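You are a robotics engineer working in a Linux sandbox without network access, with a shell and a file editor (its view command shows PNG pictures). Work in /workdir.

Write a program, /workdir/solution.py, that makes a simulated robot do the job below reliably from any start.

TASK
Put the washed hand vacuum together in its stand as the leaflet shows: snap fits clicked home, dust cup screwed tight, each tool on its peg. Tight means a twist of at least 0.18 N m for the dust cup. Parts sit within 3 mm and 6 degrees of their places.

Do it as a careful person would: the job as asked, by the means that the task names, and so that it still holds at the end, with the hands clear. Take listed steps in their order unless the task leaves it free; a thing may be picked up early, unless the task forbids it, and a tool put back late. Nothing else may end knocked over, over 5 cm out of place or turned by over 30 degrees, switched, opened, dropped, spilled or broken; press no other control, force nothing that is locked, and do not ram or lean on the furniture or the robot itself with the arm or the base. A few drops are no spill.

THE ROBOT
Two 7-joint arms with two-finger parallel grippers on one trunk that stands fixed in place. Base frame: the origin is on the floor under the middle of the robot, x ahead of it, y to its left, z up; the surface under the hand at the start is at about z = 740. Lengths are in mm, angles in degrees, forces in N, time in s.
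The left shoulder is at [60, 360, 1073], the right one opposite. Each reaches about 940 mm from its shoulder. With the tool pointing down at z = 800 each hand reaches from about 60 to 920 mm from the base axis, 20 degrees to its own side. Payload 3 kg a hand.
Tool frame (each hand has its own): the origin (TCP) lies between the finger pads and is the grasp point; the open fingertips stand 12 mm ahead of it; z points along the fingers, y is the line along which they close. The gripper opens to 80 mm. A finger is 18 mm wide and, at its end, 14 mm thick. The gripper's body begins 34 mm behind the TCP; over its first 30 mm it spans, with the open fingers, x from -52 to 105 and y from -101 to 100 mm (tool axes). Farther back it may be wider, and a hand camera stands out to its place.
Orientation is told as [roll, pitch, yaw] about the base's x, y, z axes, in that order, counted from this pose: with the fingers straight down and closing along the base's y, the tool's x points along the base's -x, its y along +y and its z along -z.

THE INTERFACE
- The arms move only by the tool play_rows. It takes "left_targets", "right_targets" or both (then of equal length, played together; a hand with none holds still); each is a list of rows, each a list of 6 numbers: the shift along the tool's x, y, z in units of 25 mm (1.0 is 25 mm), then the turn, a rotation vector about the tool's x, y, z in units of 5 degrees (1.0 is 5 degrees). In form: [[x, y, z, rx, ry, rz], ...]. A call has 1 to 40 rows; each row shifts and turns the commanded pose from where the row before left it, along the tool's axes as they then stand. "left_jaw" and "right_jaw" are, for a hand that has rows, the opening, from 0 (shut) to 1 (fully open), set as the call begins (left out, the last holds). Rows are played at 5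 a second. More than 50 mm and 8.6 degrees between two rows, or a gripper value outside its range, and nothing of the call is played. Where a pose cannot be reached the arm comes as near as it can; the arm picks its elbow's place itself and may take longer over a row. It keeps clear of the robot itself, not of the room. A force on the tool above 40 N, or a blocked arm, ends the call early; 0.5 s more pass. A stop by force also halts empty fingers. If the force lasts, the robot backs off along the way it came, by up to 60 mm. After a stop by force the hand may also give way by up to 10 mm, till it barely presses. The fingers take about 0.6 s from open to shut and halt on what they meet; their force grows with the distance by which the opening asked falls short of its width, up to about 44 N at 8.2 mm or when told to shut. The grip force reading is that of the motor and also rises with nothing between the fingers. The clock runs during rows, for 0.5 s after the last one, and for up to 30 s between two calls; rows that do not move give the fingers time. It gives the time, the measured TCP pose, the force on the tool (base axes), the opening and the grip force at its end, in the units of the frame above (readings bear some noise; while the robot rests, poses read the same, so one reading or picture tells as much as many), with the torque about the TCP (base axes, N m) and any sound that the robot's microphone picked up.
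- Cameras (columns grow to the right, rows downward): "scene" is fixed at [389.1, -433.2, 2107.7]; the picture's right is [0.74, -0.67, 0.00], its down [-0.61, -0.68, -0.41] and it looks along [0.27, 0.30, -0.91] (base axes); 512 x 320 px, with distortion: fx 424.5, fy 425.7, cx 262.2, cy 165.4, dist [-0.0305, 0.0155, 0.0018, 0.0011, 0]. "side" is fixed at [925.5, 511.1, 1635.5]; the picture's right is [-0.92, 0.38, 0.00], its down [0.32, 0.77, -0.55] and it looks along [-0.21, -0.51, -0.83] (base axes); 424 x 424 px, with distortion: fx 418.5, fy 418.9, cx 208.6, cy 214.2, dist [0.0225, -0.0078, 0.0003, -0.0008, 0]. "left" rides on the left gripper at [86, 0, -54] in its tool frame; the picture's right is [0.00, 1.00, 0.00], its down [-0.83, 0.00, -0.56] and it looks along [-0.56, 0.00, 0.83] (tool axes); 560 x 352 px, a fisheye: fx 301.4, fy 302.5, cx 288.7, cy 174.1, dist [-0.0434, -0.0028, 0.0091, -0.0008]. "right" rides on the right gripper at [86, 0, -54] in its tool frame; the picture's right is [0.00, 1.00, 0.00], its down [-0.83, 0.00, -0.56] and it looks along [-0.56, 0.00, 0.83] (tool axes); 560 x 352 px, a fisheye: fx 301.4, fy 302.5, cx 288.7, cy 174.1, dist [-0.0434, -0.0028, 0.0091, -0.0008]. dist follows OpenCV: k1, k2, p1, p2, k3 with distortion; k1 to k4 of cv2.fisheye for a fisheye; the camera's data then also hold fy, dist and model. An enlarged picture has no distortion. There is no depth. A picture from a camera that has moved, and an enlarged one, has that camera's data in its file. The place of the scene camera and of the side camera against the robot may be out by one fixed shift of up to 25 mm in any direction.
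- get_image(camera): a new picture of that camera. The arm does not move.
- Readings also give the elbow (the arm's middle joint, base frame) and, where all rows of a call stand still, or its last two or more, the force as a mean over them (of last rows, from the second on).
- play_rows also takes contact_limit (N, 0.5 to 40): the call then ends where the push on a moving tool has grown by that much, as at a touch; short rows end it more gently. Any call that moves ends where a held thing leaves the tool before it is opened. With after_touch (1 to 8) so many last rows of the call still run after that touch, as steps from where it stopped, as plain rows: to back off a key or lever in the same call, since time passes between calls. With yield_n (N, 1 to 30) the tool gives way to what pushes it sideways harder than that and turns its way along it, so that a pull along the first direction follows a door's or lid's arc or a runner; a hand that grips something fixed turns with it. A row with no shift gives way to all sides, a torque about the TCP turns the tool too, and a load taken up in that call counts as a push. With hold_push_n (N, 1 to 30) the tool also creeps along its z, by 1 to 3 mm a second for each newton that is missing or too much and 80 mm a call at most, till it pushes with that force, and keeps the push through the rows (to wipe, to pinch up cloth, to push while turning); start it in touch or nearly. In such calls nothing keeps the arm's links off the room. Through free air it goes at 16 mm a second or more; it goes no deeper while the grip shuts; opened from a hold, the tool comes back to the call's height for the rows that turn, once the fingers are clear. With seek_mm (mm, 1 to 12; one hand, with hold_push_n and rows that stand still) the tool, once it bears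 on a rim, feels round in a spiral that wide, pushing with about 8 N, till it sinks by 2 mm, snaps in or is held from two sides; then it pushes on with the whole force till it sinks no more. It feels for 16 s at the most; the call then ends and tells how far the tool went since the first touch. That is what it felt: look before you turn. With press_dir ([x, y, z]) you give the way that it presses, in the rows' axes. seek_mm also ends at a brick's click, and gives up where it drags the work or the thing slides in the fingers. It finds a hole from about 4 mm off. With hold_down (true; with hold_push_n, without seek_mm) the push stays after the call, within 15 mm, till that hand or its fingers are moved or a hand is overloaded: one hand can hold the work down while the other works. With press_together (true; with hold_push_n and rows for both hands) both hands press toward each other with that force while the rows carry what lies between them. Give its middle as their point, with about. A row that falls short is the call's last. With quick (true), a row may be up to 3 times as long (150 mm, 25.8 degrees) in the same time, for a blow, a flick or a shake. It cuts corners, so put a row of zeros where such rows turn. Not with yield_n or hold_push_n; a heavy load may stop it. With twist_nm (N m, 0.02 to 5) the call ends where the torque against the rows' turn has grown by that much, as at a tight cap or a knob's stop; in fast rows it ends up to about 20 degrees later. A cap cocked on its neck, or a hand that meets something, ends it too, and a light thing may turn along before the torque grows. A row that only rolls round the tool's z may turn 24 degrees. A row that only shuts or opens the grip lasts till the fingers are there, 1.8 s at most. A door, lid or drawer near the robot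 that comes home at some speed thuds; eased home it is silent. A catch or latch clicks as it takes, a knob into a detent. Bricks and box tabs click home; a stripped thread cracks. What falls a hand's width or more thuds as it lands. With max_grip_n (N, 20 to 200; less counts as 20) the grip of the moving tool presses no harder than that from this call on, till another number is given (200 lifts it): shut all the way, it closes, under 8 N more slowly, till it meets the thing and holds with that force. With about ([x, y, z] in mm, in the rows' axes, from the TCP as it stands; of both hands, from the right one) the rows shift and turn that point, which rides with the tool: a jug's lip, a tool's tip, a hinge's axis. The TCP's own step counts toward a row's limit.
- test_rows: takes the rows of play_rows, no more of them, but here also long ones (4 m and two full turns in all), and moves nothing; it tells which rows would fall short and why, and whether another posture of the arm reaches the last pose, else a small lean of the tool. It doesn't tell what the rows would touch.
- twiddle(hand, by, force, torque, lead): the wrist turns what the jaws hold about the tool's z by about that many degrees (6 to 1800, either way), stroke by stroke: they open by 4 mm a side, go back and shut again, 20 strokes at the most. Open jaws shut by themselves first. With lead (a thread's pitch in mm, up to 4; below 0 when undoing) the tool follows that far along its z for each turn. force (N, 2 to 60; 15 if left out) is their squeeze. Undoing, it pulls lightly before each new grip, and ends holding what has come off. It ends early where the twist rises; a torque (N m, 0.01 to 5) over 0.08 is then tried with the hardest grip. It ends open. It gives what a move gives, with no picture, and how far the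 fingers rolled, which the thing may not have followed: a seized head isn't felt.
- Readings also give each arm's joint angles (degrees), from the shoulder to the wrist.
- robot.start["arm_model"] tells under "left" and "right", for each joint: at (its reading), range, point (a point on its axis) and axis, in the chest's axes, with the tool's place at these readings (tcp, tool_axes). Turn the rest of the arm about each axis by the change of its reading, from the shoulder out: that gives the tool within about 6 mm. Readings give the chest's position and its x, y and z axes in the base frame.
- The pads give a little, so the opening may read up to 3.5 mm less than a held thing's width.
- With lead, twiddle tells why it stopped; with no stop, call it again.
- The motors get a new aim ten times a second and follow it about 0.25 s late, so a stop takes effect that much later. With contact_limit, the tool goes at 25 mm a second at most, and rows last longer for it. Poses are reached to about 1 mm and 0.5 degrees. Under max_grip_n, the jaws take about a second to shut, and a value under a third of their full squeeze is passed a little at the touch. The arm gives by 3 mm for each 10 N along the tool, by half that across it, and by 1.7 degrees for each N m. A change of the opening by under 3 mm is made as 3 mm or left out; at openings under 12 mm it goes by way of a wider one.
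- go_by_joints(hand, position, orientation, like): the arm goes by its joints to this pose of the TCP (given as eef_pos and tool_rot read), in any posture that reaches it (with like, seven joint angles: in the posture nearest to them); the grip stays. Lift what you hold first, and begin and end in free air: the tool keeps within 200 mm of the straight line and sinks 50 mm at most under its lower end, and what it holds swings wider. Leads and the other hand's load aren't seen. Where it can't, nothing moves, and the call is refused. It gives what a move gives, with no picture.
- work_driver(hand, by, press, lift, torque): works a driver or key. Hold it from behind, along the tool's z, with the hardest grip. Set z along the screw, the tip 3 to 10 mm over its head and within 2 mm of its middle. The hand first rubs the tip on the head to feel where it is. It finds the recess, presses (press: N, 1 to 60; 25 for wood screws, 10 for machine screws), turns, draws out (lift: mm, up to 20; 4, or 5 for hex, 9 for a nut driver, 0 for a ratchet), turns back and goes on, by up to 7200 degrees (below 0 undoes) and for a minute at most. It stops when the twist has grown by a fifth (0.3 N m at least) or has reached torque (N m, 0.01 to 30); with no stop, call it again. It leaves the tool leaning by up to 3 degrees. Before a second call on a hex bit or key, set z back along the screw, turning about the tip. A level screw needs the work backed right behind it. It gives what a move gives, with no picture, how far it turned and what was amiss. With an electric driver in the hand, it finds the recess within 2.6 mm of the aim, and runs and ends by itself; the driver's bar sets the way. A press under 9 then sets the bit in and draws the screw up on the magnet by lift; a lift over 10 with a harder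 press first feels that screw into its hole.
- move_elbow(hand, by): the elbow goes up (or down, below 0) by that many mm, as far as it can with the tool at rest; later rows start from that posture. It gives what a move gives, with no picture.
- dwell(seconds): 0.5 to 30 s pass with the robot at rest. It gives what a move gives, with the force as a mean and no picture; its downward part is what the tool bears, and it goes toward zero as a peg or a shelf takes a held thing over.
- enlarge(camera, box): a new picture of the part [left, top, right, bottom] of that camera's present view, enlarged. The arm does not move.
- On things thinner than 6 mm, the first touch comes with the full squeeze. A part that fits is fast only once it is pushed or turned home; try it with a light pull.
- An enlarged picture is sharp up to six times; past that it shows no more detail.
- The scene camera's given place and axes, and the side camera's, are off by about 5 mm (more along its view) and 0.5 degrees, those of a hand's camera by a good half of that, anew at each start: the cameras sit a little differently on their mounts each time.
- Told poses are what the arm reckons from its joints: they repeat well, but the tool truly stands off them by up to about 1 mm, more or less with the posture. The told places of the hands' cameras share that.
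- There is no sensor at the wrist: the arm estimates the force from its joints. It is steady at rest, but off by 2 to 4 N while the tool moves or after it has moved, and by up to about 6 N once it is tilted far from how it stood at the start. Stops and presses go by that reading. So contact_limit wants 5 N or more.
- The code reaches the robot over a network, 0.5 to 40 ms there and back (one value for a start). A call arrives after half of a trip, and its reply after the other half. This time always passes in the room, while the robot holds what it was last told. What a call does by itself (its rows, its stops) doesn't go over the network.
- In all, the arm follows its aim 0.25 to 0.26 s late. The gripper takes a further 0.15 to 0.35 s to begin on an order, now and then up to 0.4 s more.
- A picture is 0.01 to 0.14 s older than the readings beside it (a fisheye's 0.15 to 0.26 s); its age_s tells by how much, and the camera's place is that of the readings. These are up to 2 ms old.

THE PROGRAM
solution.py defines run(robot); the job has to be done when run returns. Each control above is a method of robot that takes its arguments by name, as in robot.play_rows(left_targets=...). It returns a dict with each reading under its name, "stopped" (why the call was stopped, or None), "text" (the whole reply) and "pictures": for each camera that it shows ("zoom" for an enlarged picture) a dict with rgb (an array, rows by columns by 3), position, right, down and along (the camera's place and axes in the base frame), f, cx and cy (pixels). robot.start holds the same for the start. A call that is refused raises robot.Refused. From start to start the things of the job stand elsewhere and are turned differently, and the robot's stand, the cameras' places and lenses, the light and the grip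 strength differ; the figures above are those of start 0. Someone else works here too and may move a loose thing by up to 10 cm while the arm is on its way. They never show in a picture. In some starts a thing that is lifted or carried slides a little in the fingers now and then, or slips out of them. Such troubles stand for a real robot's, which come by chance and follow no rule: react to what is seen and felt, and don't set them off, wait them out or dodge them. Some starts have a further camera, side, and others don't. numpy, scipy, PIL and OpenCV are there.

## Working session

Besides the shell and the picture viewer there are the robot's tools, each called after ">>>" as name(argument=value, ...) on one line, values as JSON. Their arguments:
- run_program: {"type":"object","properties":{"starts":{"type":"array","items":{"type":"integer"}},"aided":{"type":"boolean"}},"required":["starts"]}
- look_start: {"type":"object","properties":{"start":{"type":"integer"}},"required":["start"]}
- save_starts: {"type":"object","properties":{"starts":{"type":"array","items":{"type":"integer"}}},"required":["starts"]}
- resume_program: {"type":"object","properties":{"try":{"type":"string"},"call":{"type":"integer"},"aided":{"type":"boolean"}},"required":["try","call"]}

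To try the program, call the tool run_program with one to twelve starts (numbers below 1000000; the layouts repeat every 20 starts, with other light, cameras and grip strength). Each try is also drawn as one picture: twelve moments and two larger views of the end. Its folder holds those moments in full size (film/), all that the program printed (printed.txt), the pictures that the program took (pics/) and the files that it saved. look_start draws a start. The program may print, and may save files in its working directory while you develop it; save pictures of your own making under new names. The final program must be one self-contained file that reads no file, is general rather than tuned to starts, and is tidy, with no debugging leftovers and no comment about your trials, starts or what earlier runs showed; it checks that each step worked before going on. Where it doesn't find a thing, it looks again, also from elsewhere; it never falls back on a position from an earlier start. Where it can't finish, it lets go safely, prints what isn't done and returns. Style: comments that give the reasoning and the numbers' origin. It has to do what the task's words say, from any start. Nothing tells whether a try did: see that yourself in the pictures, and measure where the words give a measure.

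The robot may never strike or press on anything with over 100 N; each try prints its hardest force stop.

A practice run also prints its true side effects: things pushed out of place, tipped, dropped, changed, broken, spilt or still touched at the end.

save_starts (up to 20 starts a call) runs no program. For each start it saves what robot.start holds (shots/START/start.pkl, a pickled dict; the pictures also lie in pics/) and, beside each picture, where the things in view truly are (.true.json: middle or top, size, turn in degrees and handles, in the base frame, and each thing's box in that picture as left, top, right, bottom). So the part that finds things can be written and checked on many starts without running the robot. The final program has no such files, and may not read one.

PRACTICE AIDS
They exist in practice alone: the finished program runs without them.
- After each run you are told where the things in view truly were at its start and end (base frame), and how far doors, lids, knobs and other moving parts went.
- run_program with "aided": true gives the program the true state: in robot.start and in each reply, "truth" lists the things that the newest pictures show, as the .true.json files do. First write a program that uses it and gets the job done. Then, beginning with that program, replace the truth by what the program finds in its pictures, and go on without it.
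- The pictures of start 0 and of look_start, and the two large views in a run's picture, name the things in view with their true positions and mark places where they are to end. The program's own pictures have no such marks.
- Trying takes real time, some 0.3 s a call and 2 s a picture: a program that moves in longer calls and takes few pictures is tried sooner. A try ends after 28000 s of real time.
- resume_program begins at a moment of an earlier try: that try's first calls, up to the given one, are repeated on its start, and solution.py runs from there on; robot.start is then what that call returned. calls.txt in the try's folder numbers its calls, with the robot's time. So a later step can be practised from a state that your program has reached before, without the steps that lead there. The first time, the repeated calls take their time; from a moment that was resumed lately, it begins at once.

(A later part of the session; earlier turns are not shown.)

>>> run_program(starts=[8,10,11,12,13,14,23], aided=true)

```text
start 8: the program ran to its end; ended at 1469 s after 852 calls; force stops 0; side effects: none; picture: runs/034_start8/film.png
truly, at the start (base frame, mm): battery pack middle [776.0, 239.0, 780.0], turned -89.0 degrees; sealing ring middle [693.0, 138.0, 760.0], turned -89.0 degrees; foam sleeve middle [589.0, 236.0, 764.0], turned -143.0 degrees; mesh strainer middle [582.0, 176.0, 768.0], turned -178.0 degrees; extension tube middle [702.0, -438.0, 796.0], turned 24.0 degrees; crevice nozzle middle [716.0, -361.0, 788.0], turned 172.0 degrees; dusting brush middle [591.0, -499.0, 772.0], turned 14.0 degrees; mattress nozzle middle [730.0, -516.0, 775.0], turned -179.0 degrees; motor unit middle [691.0, 238.0, 787.0], turned -89.0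 degrees; pleated filter middle [777.0, 118.0, 758.0], turned 47.0 degrees; dust cup middle [773.0, -402.0, 770.0], turned 18.0 degrees; nose cone middle [792.0, -480.0, 765.0], turned -91.0 degrees; vacuum parts tray middle [692.0, 188.0, 751.0], turned -89.0 degrees; vacuum stand middle [728.0, -130.0, 763.0], turned -90.0 degrees; nozzle tray middle [708.0, -430.0, 745.0], turned -91.0 degrees
truly, at the end (base frame, mm): battery pack middle [728.0, -35.0, 794.0], turned -105.0 degrees; sealing ring middle [728.0, -35.0, 876.0], turned -105.0 degrees; foam sleeve middle [727.0, -35.0, 906.0], turned -113.0 degrees; mesh strainer middle [728.0, -34.0, 911.0], turned 166.0 degrees; extension tube middle [728.0, -104.0, 810.0], turned 129.0 degrees; crevice nozzle middle [728.0, -150.0, 802.0], turned -90.0 degrees; dusting brush middle [728.0, -195.0, 786.0], turned 89.0 degrees; mattress nozzle middle [728.0, -240.0, 789.0], turned 90.0 degrees; motor unit middle [728.0, -35.0, 859.0], turned -105.0 degrees; pleated filter middle [728.0, -35.0, 908.0], turned 86.0 degrees; dust cup middle [728.0, -35.0, 914.0], turned -160.0 degrees; nose cone middle [728.0, -35.0, 960.0], turned -61.0 degrees; nozzle tray middle [708.0, -430.0, 745.0], turned -91.0 degrees
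the cup slipped out of the fingers
go_by_joints was refused: it found no way there; nothing moved
no camera can get near the cup
The vacuum is put together.

start 10: the program ran to its end; ended at 1152 s after 651 calls; force stops 0; side effects: none; picture: runs/034_start10/film.png
truly, at the start (base frame, mm): battery pack middle [838.0, 370.0, 780.0], turned -90.0 degrees; sealing ring middle [753.0, 270.0, 760.0], turned -90.0 degrees; foam sleeve middle [658.0, 343.0, 764.0], turned 151.0 degrees; mesh strainer middle [677.0, 262.0, 768.0], turned -128.0 degrees; extension tube middle [702.0, -276.0, 796.0], turned -152.0 degrees; crevice nozzle middle [650.0, -186.0, 788.0], turned 35.0 degrees; dusting brush middle [771.0, -289.0, 772.0], turned -178.0 degrees; mattress nozzle middle [627.0, -263.0, 775.0], turned 118.0 degrees; motor unit middle [758.0, 386.0, 770.0], turned 139.0 degrees; pleated filter middle [820.0, 240.0, 758.0], turned -17.0 degrees; dust cup middle [790.0, -215.0, 770.0], turned -120.0 degrees; nose cone middle [849.0, -295.0, 765.0], turned -81.0 degrees; vacuum parts tray middle [753.0, 320.0, 751.0], turned -90.0 degrees; vacuum stand middle [778.0, 20.0, 763.0], turned -90.0 degrees; nozzle tray middle [744.0, -271.0, 745.0], turned -86.0 degrees
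truly, at the end (base frame, mm): battery pack middle [779.0, 115.0, 794.0], turned -118.0 degrees; sealing ring middle [779.0, 115.0, 876.0], turned -134.0 degrees; foam sleeve middle [779.0, 114.0, 906.0], turned 123.0 degrees; mesh strainer middle [780.0, 114.0, 911.0], turned -141.0 degrees; extension tube middle [779.0, 45.0, 810.0], turned -92.0 degrees; crevice nozzle middle [778.0, 0.0, 802.0], turned -91.0 degrees; dusting brush middle [778.0, -45.0, 786.0], turned -149.0 degrees; mattress nozzle middle [778.0, -90.0, 789.0], turned 90.0 degrees; motor unit middle [779.0, 115.0, 859.0], turned 165.0 degrees; pleated filter middle [779.0, 115.0, 908.0], turned 90.0 degrees; dust cup middle [779.0, 115.0, 914.0], turned -103.0 degrees; nose cone middle [779.0, 115.0, 960.0], turned -66.0 degrees
the motor isn't where it was
The vacuum is put together.

start 11: the program ran to its end; ended at 2986 s after 1751 calls; force stops 0; side effects: none; picture: runs/034_start11/film.png
truly, at the start (base frame, mm): battery pack middle [737.0, 226.0, 780.0], turned -88.0 degrees; sealing ring middle [655.0, 123.0, 760.0], turned -88.0 degrees; foam sleeve middle [568.0, 90.0, 764.0], turned 4.0 degrees; mesh strainer middle [564.0, 149.0, 768.0], turned -139.0 degrees; extension tube middle [652.0, -415.0, 796.0], turned 122.0 degrees; crevice nozzle middle [596.0, -355.0, 788.0], turned -122.0 degrees; dusting brush middle [573.0, -426.0, 772.0], turned 75.0 degrees; mattress nozzle middle [538.0, -327.0, 775.0], turned -168.0 degrees; motor unit middle [652.0, 223.0, 787.0], turned -88.0 degrees; pleated filter middle [719.0, 161.0, 758.0], turned 51.0 degrees; dust cup middle [751.0, -385.0, 770.0], turned 72.0 degrees; nose cone middle [736.0, -463.0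, 765.0], turned -92.0 degrees; vacuum stand middle [678.0, -130.0, 763.0], turned -90.0 degrees; nozzle tray middle [653.0, -410.0, 745.0], turned -92.0 degrees; vacuum parts tray middle [653.0, 173.0, 751.0], turned -88.0 degrees; vacuum leaflet middle [953.0, -215.0, 873.0], turned -91.0 degrees
truly, at the end (base frame, mm): battery pack middle [679.0, -35.0, 794.0], turned -112.0 degrees; sealing ring middle [509.0, -181.0, 764.0], turned 67.0 degrees; foam sleeve middle [474.0, -166.0, 763.0], turned -112.0 degrees; mesh strainer middle [473.0, -166.0, 763.0], turned 68.0 degrees; extension tube middle [652.0, -415.0, 796.0], turned 122.0 degrees; crevice nozzle middle [595.0, -355.0, 788.0], turned -122.0 degrees; dusting brush middle [573.0, -426.0, 772.0], turned 75.0 degrees; mattress nozzle middle [539.0, -326.0, 775.0], turned -168.0 degrees; motor unit middle [525.0, -187.0, 764.0], turned 67.0 degrees; pleated filter middle [479.0, -168.0, 764.0], turned 73.0 degrees; dust cup middle [474.0, -166.0, 764.0], turned 67.0 degrees; nose cone middle [431.0, -149.0, 764.0], turned -111.0 degrees; nozzle tray middle [653.0, -410.0, 745.0], turned -92.0 degrees
the mattress slipped out of the fingers
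The cone isn't in its place any more.
the cup isn't where it was
The cup isn't in its place any more.
the cup isn't to be seen
no camera can get near the cup
go_by_joints was refused: it found no way there; nothing moved
the cup isn't to be seen
go_by_joints was refused: it found no way there; nothing moved
The strainer isn't in its place any more.
the strainer isn't to be seen
go_by_joints was refused: it found no way there; nothing moved
go_by_joints was refused: it found no way there; nothing moved
Not done: the strainer isn't in its place; the cup isn't in its place; the cone isn't in its place; the mattress isn't in its place; the brush isn't in its place; the crevice isn't in its place; the tube isn't in its place

start 12: the program ran to its end; ended at 1205 s after 710 calls; force stops 0; side effects: none; picture: runs/034_start12/film.png
truly, at the start (base frame, mm): battery pack middle [745.0, 299.0, 780.0], turned -87.0 degrees; sealing ring middle [653.0, 270.0, 760.0], turned -90.0 degrees; foam sleeve middle [543.0, 378.0, 764.0], turned -30.0 degrees; mesh strainer middle [579.0, 315.0, 768.0], turned -141.0 degrees; extension tube middle [697.0, -277.0, 796.0], turned -121.0 degrees; crevice nozzle middle [586.0, -283.0, 788.0], turned -120.0 degrees; dusting brush middle [502.0, -99.0, 766.0], turned 111.0 degrees; mattress nozzle middle [593.0, -352.0, 775.0], turned 175.0 degrees; motor unit middle [723.0, 371.0, 771.0], turned -108.0 degrees; pleated filter middle [706.0, 261.0, 759.0], turned -35.0 degrees; dust cup middle [748.0, -221.0, 782.0], turned -90.0 degrees; nose cone middle [763.0, -308.0, 765.0], turned 8.0 degrees; vacuum parts tray middle [653.0, 320.0, 751.0], turned -90.0 degrees; nozzle tray middle [662.0, -270.0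, 745.0], turned -90.0 degrees; vacuum stand middle [678.0, 20.0, 763.0], turned -90.0 degrees; vacuum leaflet middle [946.0, 20.0, 873.0], turned -89.0 degrees
truly, at the end (base frame, mm): battery pack middle [677.0, 114.0, 794.0], turned -114.0 degrees; sealing ring middle [676.0, 114.0, 876.0], turned -133.0 degrees; foam sleeve middle [676.0, 114.0, 906.0], turned -88.0 degrees; mesh strainer middle [676.0, 114.0, 911.0], turned 162.0 degrees; extension tube middle [678.0, 45.0, 810.0], turned -46.0 degrees; crevice nozzle middle [677.0, 0.0, 802.0], turned -90.0 degrees; dusting brush middle [678.0, -45.0, 786.0], turned 110.0 degrees; mattress nozzle middle [678.0, -90.0, 789.0], turned 90.0 degrees; motor unit middle [677.0, 114.0, 859.0], turned 41.0 degrees; pleated filter middle [677.0, 114.0, 908.0], turned -108.0 degrees; dust cup middle [677.0, 114.0, 914.0], turned -2.0 degrees; nose cone middle [677.0, 114.0, 960.0], turned 34.0 degrees; vacuum parts tray middle [653.0, 320.0, 751.0], turned -90.0 degrees; nozzle tray middle [662.0, -270.0, 745.0], turned -90.0 degrees
the cup slipped out of the fingers
the crevice slipped out of the fingers
The vacuum is put together.

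start 13: the program ran to its end; ended at 1690 s after 984 calls; force stops 0; side effects: none; picture: runs/034_start13/film.png
truly, at the start (base frame, mm): battery pack middle [615.0, 385.0, 780.0], turned -27.0 degrees; sealing ring middle [684.0, 247.0, 760.0], turned -106.0 degrees; foam sleeve middle [795.0, 254.0, 764.0], turned -27.0 degrees; mesh strainer middle [622.0, 288.0, 768.0], turned 153.0 degrees; extension tube middle [727.0, -218.0, 796.0], turned -8.0 degrees; crevice nozzle middle [742.0, -342.0, 788.0], turned -110.0 degrees; dusting brush middle [655.0, -287.0, 772.0], turned -73.0 degrees; mattress nozzle middle [620.0, -233.0, 775.0], turned -97.0 degrees; motor unit middle [702.0, 345.0, 770.0], turned -49.0 degrees; pleated filter middle [777.0, 187.0, 758.0], turned -177.0 degrees; dust cup middle [836.0, -281.0, 770.0], turned 162.0 degrees; nose cone middle [682.0, -361.0, 765.0], turned -96.0 degrees; vacuum parts tray middle [697.0, 296.0, 751.0], turned -106.0 degrees; nozzle tray middle [730.0, -310.0, 745.0], turned -90.0 degrees; vacuum stand middle [728.0, -30.0, 763.0], turned -90.0 degrees; vacuum leaflet middle [984.0, -27.0, 873.0], turned -90.0 degrees
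truly, at the end (base frame, mm): battery pack middle [728.0, 65.0, 794.0], turned -62.0 degrees; sealing ring middle [728.0, 65.0, 876.0], turned -125.0 degrees; foam sleeve middle [728.0, 65.0, 906.0], turned -48.0 degrees; mesh strainer middle [728.0, 65.0, 911.0], turned 133.0 degrees; extension tube middle [728.0, -5.0, 810.0], turned 67.0 degrees; crevice nozzle middle [728.0, -50.0, 802.0], turned -90.0 degrees; dusting brush middle [728.0, -95.0, 786.0], turned -17.0 degrees; mattress nozzle middle [728.0, -140.0, 789.0], turned -90.0 degrees; motor unit middle [728.0, 65.0, 859.0], turned 162.0 degrees; pleated filter middle [728.0, 65.0, 908.0], turned 93.0 degrees; dust cup middle [728.0, 65.0, 914.0], turned -51.0 degrees; nose cone middle [728.0, 65.0, 960.0], turned -72.0 degrees; vacuum parts tray middle [697.0, 296.0, 751.0], turned -106.0 degrees
the motor isn't where it was
the cup slipped out of the fingers
the motor isn't where it was
the motor isn't where it was
the motor isn't where it was
the motor isn't where it was
The vacuum is put together.

start 14: the program ran to its end; ended at 943 s after 525 calls; force stops 0; side effects: none; picture: runs/034_start14/film.png
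truly, at the start (base frame, mm): battery pack middle [848.0, 340.0, 780.0], turned -113.0 degrees; sealing ring middle [748.0, 266.0, 760.0], turned -98.0 degrees; foam sleeve middle [679.0, 377.0, 764.0], turned -98.0 degrees; mesh strainer middle [664.0, 278.0, 768.0], turned -98.0 degrees; extension tube middle [641.0, -256.0, 796.0], turned -69.0 degrees; crevice nozzle middle [651.0, -326.0, 788.0], turned -13.0 degrees; dusting brush middle [708.0, -306.0, 772.0], turned -37.0 degrees; mattress nozzle middle [753.0, -219.0, 775.0], turned -99.0 degrees; motor unit middle [763.0, 364.0, 787.0], turned -98.0 degrees; pleated filter middle [659.0, 332.0, 758.0], turned 71.0 degrees; dust cup middle [837.0, -232.0, 782.0], turned -99.0 degrees; nose cone middle [658.0, -173.0, 765.0], turned 163.0 degrees; nozzle tray middle [746.0, -268.0, 745.0], turned -99.0 degrees; vacuum stand middle [778.0, 20.0, 763.0], turned -90.0 degrees; vacuum parts tray middle [756.0, 315.0, 751.0], turned -98.0 degrees
truly, at the end (base frame, mm): battery pack middle [778.0, 115.0, 794.0], turned -131.0 degrees; sealing ring middle [777.0, 115.0, 876.0], turned -102.0 degrees; foam sleeve middle [777.0, 116.0, 906.0], turned 170.0 degrees; mesh strainer middle [778.0, 116.0, 911.0], turned -164.0 degrees; extension tube middle [778.0, 45.0, 810.0], turned -8.0 degrees; crevice nozzle middle [778.0, 0.0, 802.0], turned -90.0 degrees; dusting brush middle [778.0, -45.0, 786.0], turned -142.0 degrees; mattress nozzle middle [778.0, -90.0, 789.0], turned -90.0 degrees; motor unit middle [778.0, 115.0, 859.0], turned -117.0 degrees; pleated filter middle [778.0, 115.0, 908.0], turned 97.0 degrees; dust cup middle [778.0, 115.0, 914.0], turned -18.0 degrees; nose cone middle [778.0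, 115.0, 960.0], turned -177.0 degrees
The vacuum is put together.

start 23: the program ran to its end; ended at 1778 s after 1032 calls; force stops 0; side effects: none; picture: runs/034_start23/film.png
truly, at the start (base frame, mm): battery pack middle [839.0, 331.0, 780.0], turned -95.0 degrees; sealing ring middle [746.0, 238.0, 760.0], turned -95.0 degrees; foam sleeve middle [656.0, 354.0, 764.0], turned 43.0 degrees; mesh strainer middle [652.0, 284.0, 768.0], turned 47.0 degrees; extension tube middle [777.0, -355.0, 796.0], turned -86.0 degrees; crevice nozzle middle [686.0, -297.0, 788.0], turned -77.0 degrees; dusting brush middle [690.0, -428.0, 772.0], turned -114.0 degrees; mattress nozzle middle [797.0, -286.0, 775.0], turned -79.0 degrees; motor unit middle [736.0, 356.0, 770.0], turned -178.0 degrees; pleated filter middle [801.0, 221.0, 758.0], turned 27.0 degrees; dust cup middle [875.0, -298.0, 782.0], turned -91.0 degrees; nose cone middle [873.0, -398.0, 765.0], turned -91.0 degrees; vacuum parts tray middle [750.0, 288.0, 751.0], turned -95.0 degrees; nozzle tray middle [789.0, -347.0, 745.0], turned -91.0 degrees
truly, at the end (base frame, mm): battery pack middle [778.0, 65.0, 794.0], turned -126.0 degrees; sealing ring middle [778.0, 65.0, 876.0], turned -111.0 degrees; foam sleeve middle [778.0, 65.0, 906.0], turned -17.0 degrees; mesh strainer middle [778.0, 65.0, 911.0], turned 31.0 degrees; extension tube middle [778.0, -5.0, 810.0], turned 5.0 degrees; crevice nozzle middle [778.0, -50.0, 802.0], turned 90.0 degrees; dusting brush middle [778.0, -95.0, 786.0], turned -54.0 degrees; mattress nozzle middle [778.0, -140.0, 789.0], turned 90.0 degrees; motor unit middle [778.0, 65.0, 859.0], turned 47.0 degrees; pleated filter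 middle [778.0, 65.0, 908.0], turned 97.0 degrees; dust cup middle [778.0, 65.0, 914.0], turned -68.0 degrees; nose cone middle [778.0, 65.0, 960.0], turned -61.0 degrees
the motor isn't where it was
the motor isn't where it was
the motor isn't where it was
the motor isn't where it was
the motor isn't where it was
the motor isn't where it was
The vacuum is put together.
```

```bash
cd /workdir; L=runs/034_start11/log.txt; n=$(grep -n "take mattress" $L | head -1 | cut -d: -f1); sed -n "$n,+42p" $L | sed -e 's/ | truth / T/' -e 's/share //' -e 's/, /,/g' | cut -c1-200; grep -n "heard" $L | sed 's/\[.*heard/ heard/' | cut -c1-100
```

```text
>> take mattress cost 0.1 rise 130 130 grasp [0.0,0.0,62.0,0.0,0.0,-1.0] cpu 74
404 play r n4 [678.5,-35.0,1031.5] [0.0,-0.5,29.8] F [0.2,2.3,-1.8] Tz -0.01 w 25.2 0.1 
405 go_b r n0 [640.0,-191.9,989.6] [-2.1,-2.4,-23.1] F [-0.4,1.4,-2.2] Tz -0.12 w 25.2 0.0 
406 go_b r n0 [537.6,-327.4,938.6] [-0.1,0.0,-78.0] F [-0.3,1.2,-1.5] Tz -0.01 w 25.2 0.1  [-7.0,-0.0,7.0,-0.0,-0.0,0.0,0.0]
407 play r n3 [537.6,-327.3,938.4] [-0.2,-0.1,-77.8] F [-0.5,1.5,-1.4] Tz 0.04 w 25.2 0.2 
   fit 104 mattress 0.66 at [538.3,-326.7,775.5] tilt 0.1 moved [0.7,0.2,0.1] 0.2 deg T[538.0,-327.0,775.0] 0 err [0.3,0.3,0.5]
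409 play r n8 [538.4,-326.7,840.1] [-0.2,-0.1,-77.8] F [0.2,0.5,-0.3] Tz 0.02 w 25.2 0.1 
   fit 105 mattress 0.74 at [538.1,-326.4,776.3] tilt 0.1 moved [-0.2,0.3,0.8] 0.1 deg T[538.0,-327.0,775.0] 0 err [0.1,0.6,1.3]
   fit 106 mattress 0.70 at [538.1,-326.4,776.3] tilt 0.1 moved [0.1,0.0,0.0] 0.0 deg T[538.0,-327.0,775.0] 0 err [0.1,0.6,1.3]
411 play r n10 [538.2,-326.0,809.1] [-0.2,-0.1,-78.3] F [-0.3,1.0,0.7] Tz 0.03 w 25.2 0.1 
412 play r n4 [538.4,-326.0,809.1] [0.0,-0.1,-78.3] F [0.4,0.9,0.9] Tz 0.02 w 15.0 26.6 
413 play r n10 [537.8,-326.1,822.9] [-0.1,-0.1,-78.3] F [0.8,2.2,-1.3] Tz -0.02 w 15.0 26.9 
414 play r n9 [538.0,-325.8,926.8] [0.0,-0.1,-78.3] F [-1.5,1.3,-0.7] Tz -0.02 w 0.0 20.7 stopped in row 6 (right hand): the held thing left the tool; the commanded pose is now the measured one
!! TROUBLE in take the mattress slipped out of the fingers
!! TROUBLE in install the mattress slipped out of the fingers
>> recover cpu 75
415 play l n4 [420.4,420.0,1060.0] [0.0,0.1,-0.1] F [0.3,-2.5,-0.2] Tz 0.01 w 71.4 0.1 
416 play r n4 [538.1,-325.9,926.5] [-0.2,-0.1,-78.3] F [-0.6,1.4,0.1] Tz 0.02 w 9.9 0.0 
417 go_b r n0 [487.6,-372.7,1000.9] [2.1,1.9,-38.5] F [-1.4,2.0,-1.0] Tz 0.02 w 9.9 0.0 
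418 go_b r n0 [419.8,-419.2,1060.2] [0.0,0.1,0.1] F [0.1,0.5,-2.3] Tz 0.06 w 9.9 0.0 
419 play r n3 [420.0,-419.2,1060.0] [-0.1,0.2,-0.1] F [0.2,0.5,-2.2] Tz 0.06 w 9.9 0.0 
>> survey cpu 75
420 play l n4 [420.4,419.9,1060.0] [0.0,0.1,-0.1] F [-0.7,-1.4,-0.9] Tz -0.04 w 80.1 0.1 
421 play r n4 [419.5,-420.0,1059.9] [0.0,0.2,0.0] F [-1.2,1.1,-2.3] Tz 0.0 w 80.1 0.1 
422 go_b l n0 [564.5,438.7,1071.8] [1.1,2.0,-44.9] F [-1.6,-0.7,0.9] Tz -0.11 w 80.1 0.0 
423 go_b l n0 [700.5,449.4,1020.4] [-0.3,-0.1,-90.1] F [-0.3,-0.7,0.7] Tz 0.03 w 80.1 0.1 
424 play l n3 [700.2,449.7,1020.4] [-0.2,0.0,-89.9] F [-0.5,-0.4,0.7] Tz -0.02 w 80.1 0.2 
426 go_b l n0 [720.3,181.4,1019.5] [0.1,0.1,-90.3] F [-0.9,-1.7,1.7] Tz 0.03 w 80.1 0.0 
427 play l n3 [720.3,180.1,1019.5] [0.1,0.1,-90.3] F [-0.3,-0.7,0.7] Tz 0.07 w 80.1 0.1 
429 go_b l n0 [681.8,135.9,1019.4] [0.1,0.3,-45.3] F [1.5,0.5,-0.1] Tz -0.11 w 80.1 0.1 
430 go_b l n0 [639.9,100.1,1020.1] [0.1,0.1,0.0] F [1.5,-0.7,1.5] Tz -0.03 w 80.1 0.0 
431 play l n3 [640.0,100.1,1019.9] [0.1,0.1,-0.1] F [1.5,-0.6,1.5] Tz -0.03 w 80.1 0.0 
433 go_b l n0 [694.1,91.9,998.7] [1.7,3.7,49.4] F [0.0,-0.9,0.8] Tz 0.13 w 80.1 0.1 
434 go_b l n0 [719.9,29.5,1020.0] [-0.1,-0.1,90.1] F [0.1,-0.6,0.4] Tz -0.05 w 80.1 0.1 
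435 play l n3 [720.1,29.6,1019.8] [-0.1,0.0,90.0] F [0.3,-2.2,1.3] Tz -0.03 w 80.1 0.0 
437 go_b l n0 [700.3,250.1,1020.3] [0.2,0.1,90.3] F [1.3,-2.6,1.1] Tz -0.03 w 80.1 0.0 
438 play l n3 [700.4,250.0,1020.4] [0.2,0.1,90.3] F [1.1,-2.0,1.3] Tz -0.02 w 80.1 0.1 
440 go_b l n0 [645.4,307.2,1022.9] [-0.7,1.1,45.5] F [1.0,-2.6,0.6] Tz 0.03 w 80.1 0.1 
441 go_b l n0 [579.8,349.7,1020.4] [-0.1,-0.1,0.0] F [1.5,-3.5,1.6] Tz 0.08 w 80.1 0.1  [9.0,-0.0,-9.0,0.0,-0.0,-0.0,0.0]
442 play l n3 [580.0,349.5,1020.2] [-0.1,0.0,0.1] F [1.6,-3.5,1.6] Tz 0.09 w 80.1 0.0 
444 go_b l n0 [502.0,390.5,1050.6] [-1.3,-0.1,0.2] F [1.1,-2.6,0.2] Tz -0.17 w 80.1 0.0 
445 go_b l n0 [419.8,420.3,1059.8] [-0.2,-0.2,0.1] F [0.5,-0.8,1.6] Tz -0.23 w 80.1 0.2 
446 play l n3 [420.0,419.8,1060.1] [-0.1,0.0,0.0] F [0.6,-1.6,1.5] Tz -0.23 w 80.1 0.1 
156:133 play l n4  heard: snap
247:206 play l n4  heard: snap
482:399 play r n4  heard: snap
1426:1314 go_b r n0  heard: pop
1427:1315 play r n3  heard: thud, thud
```

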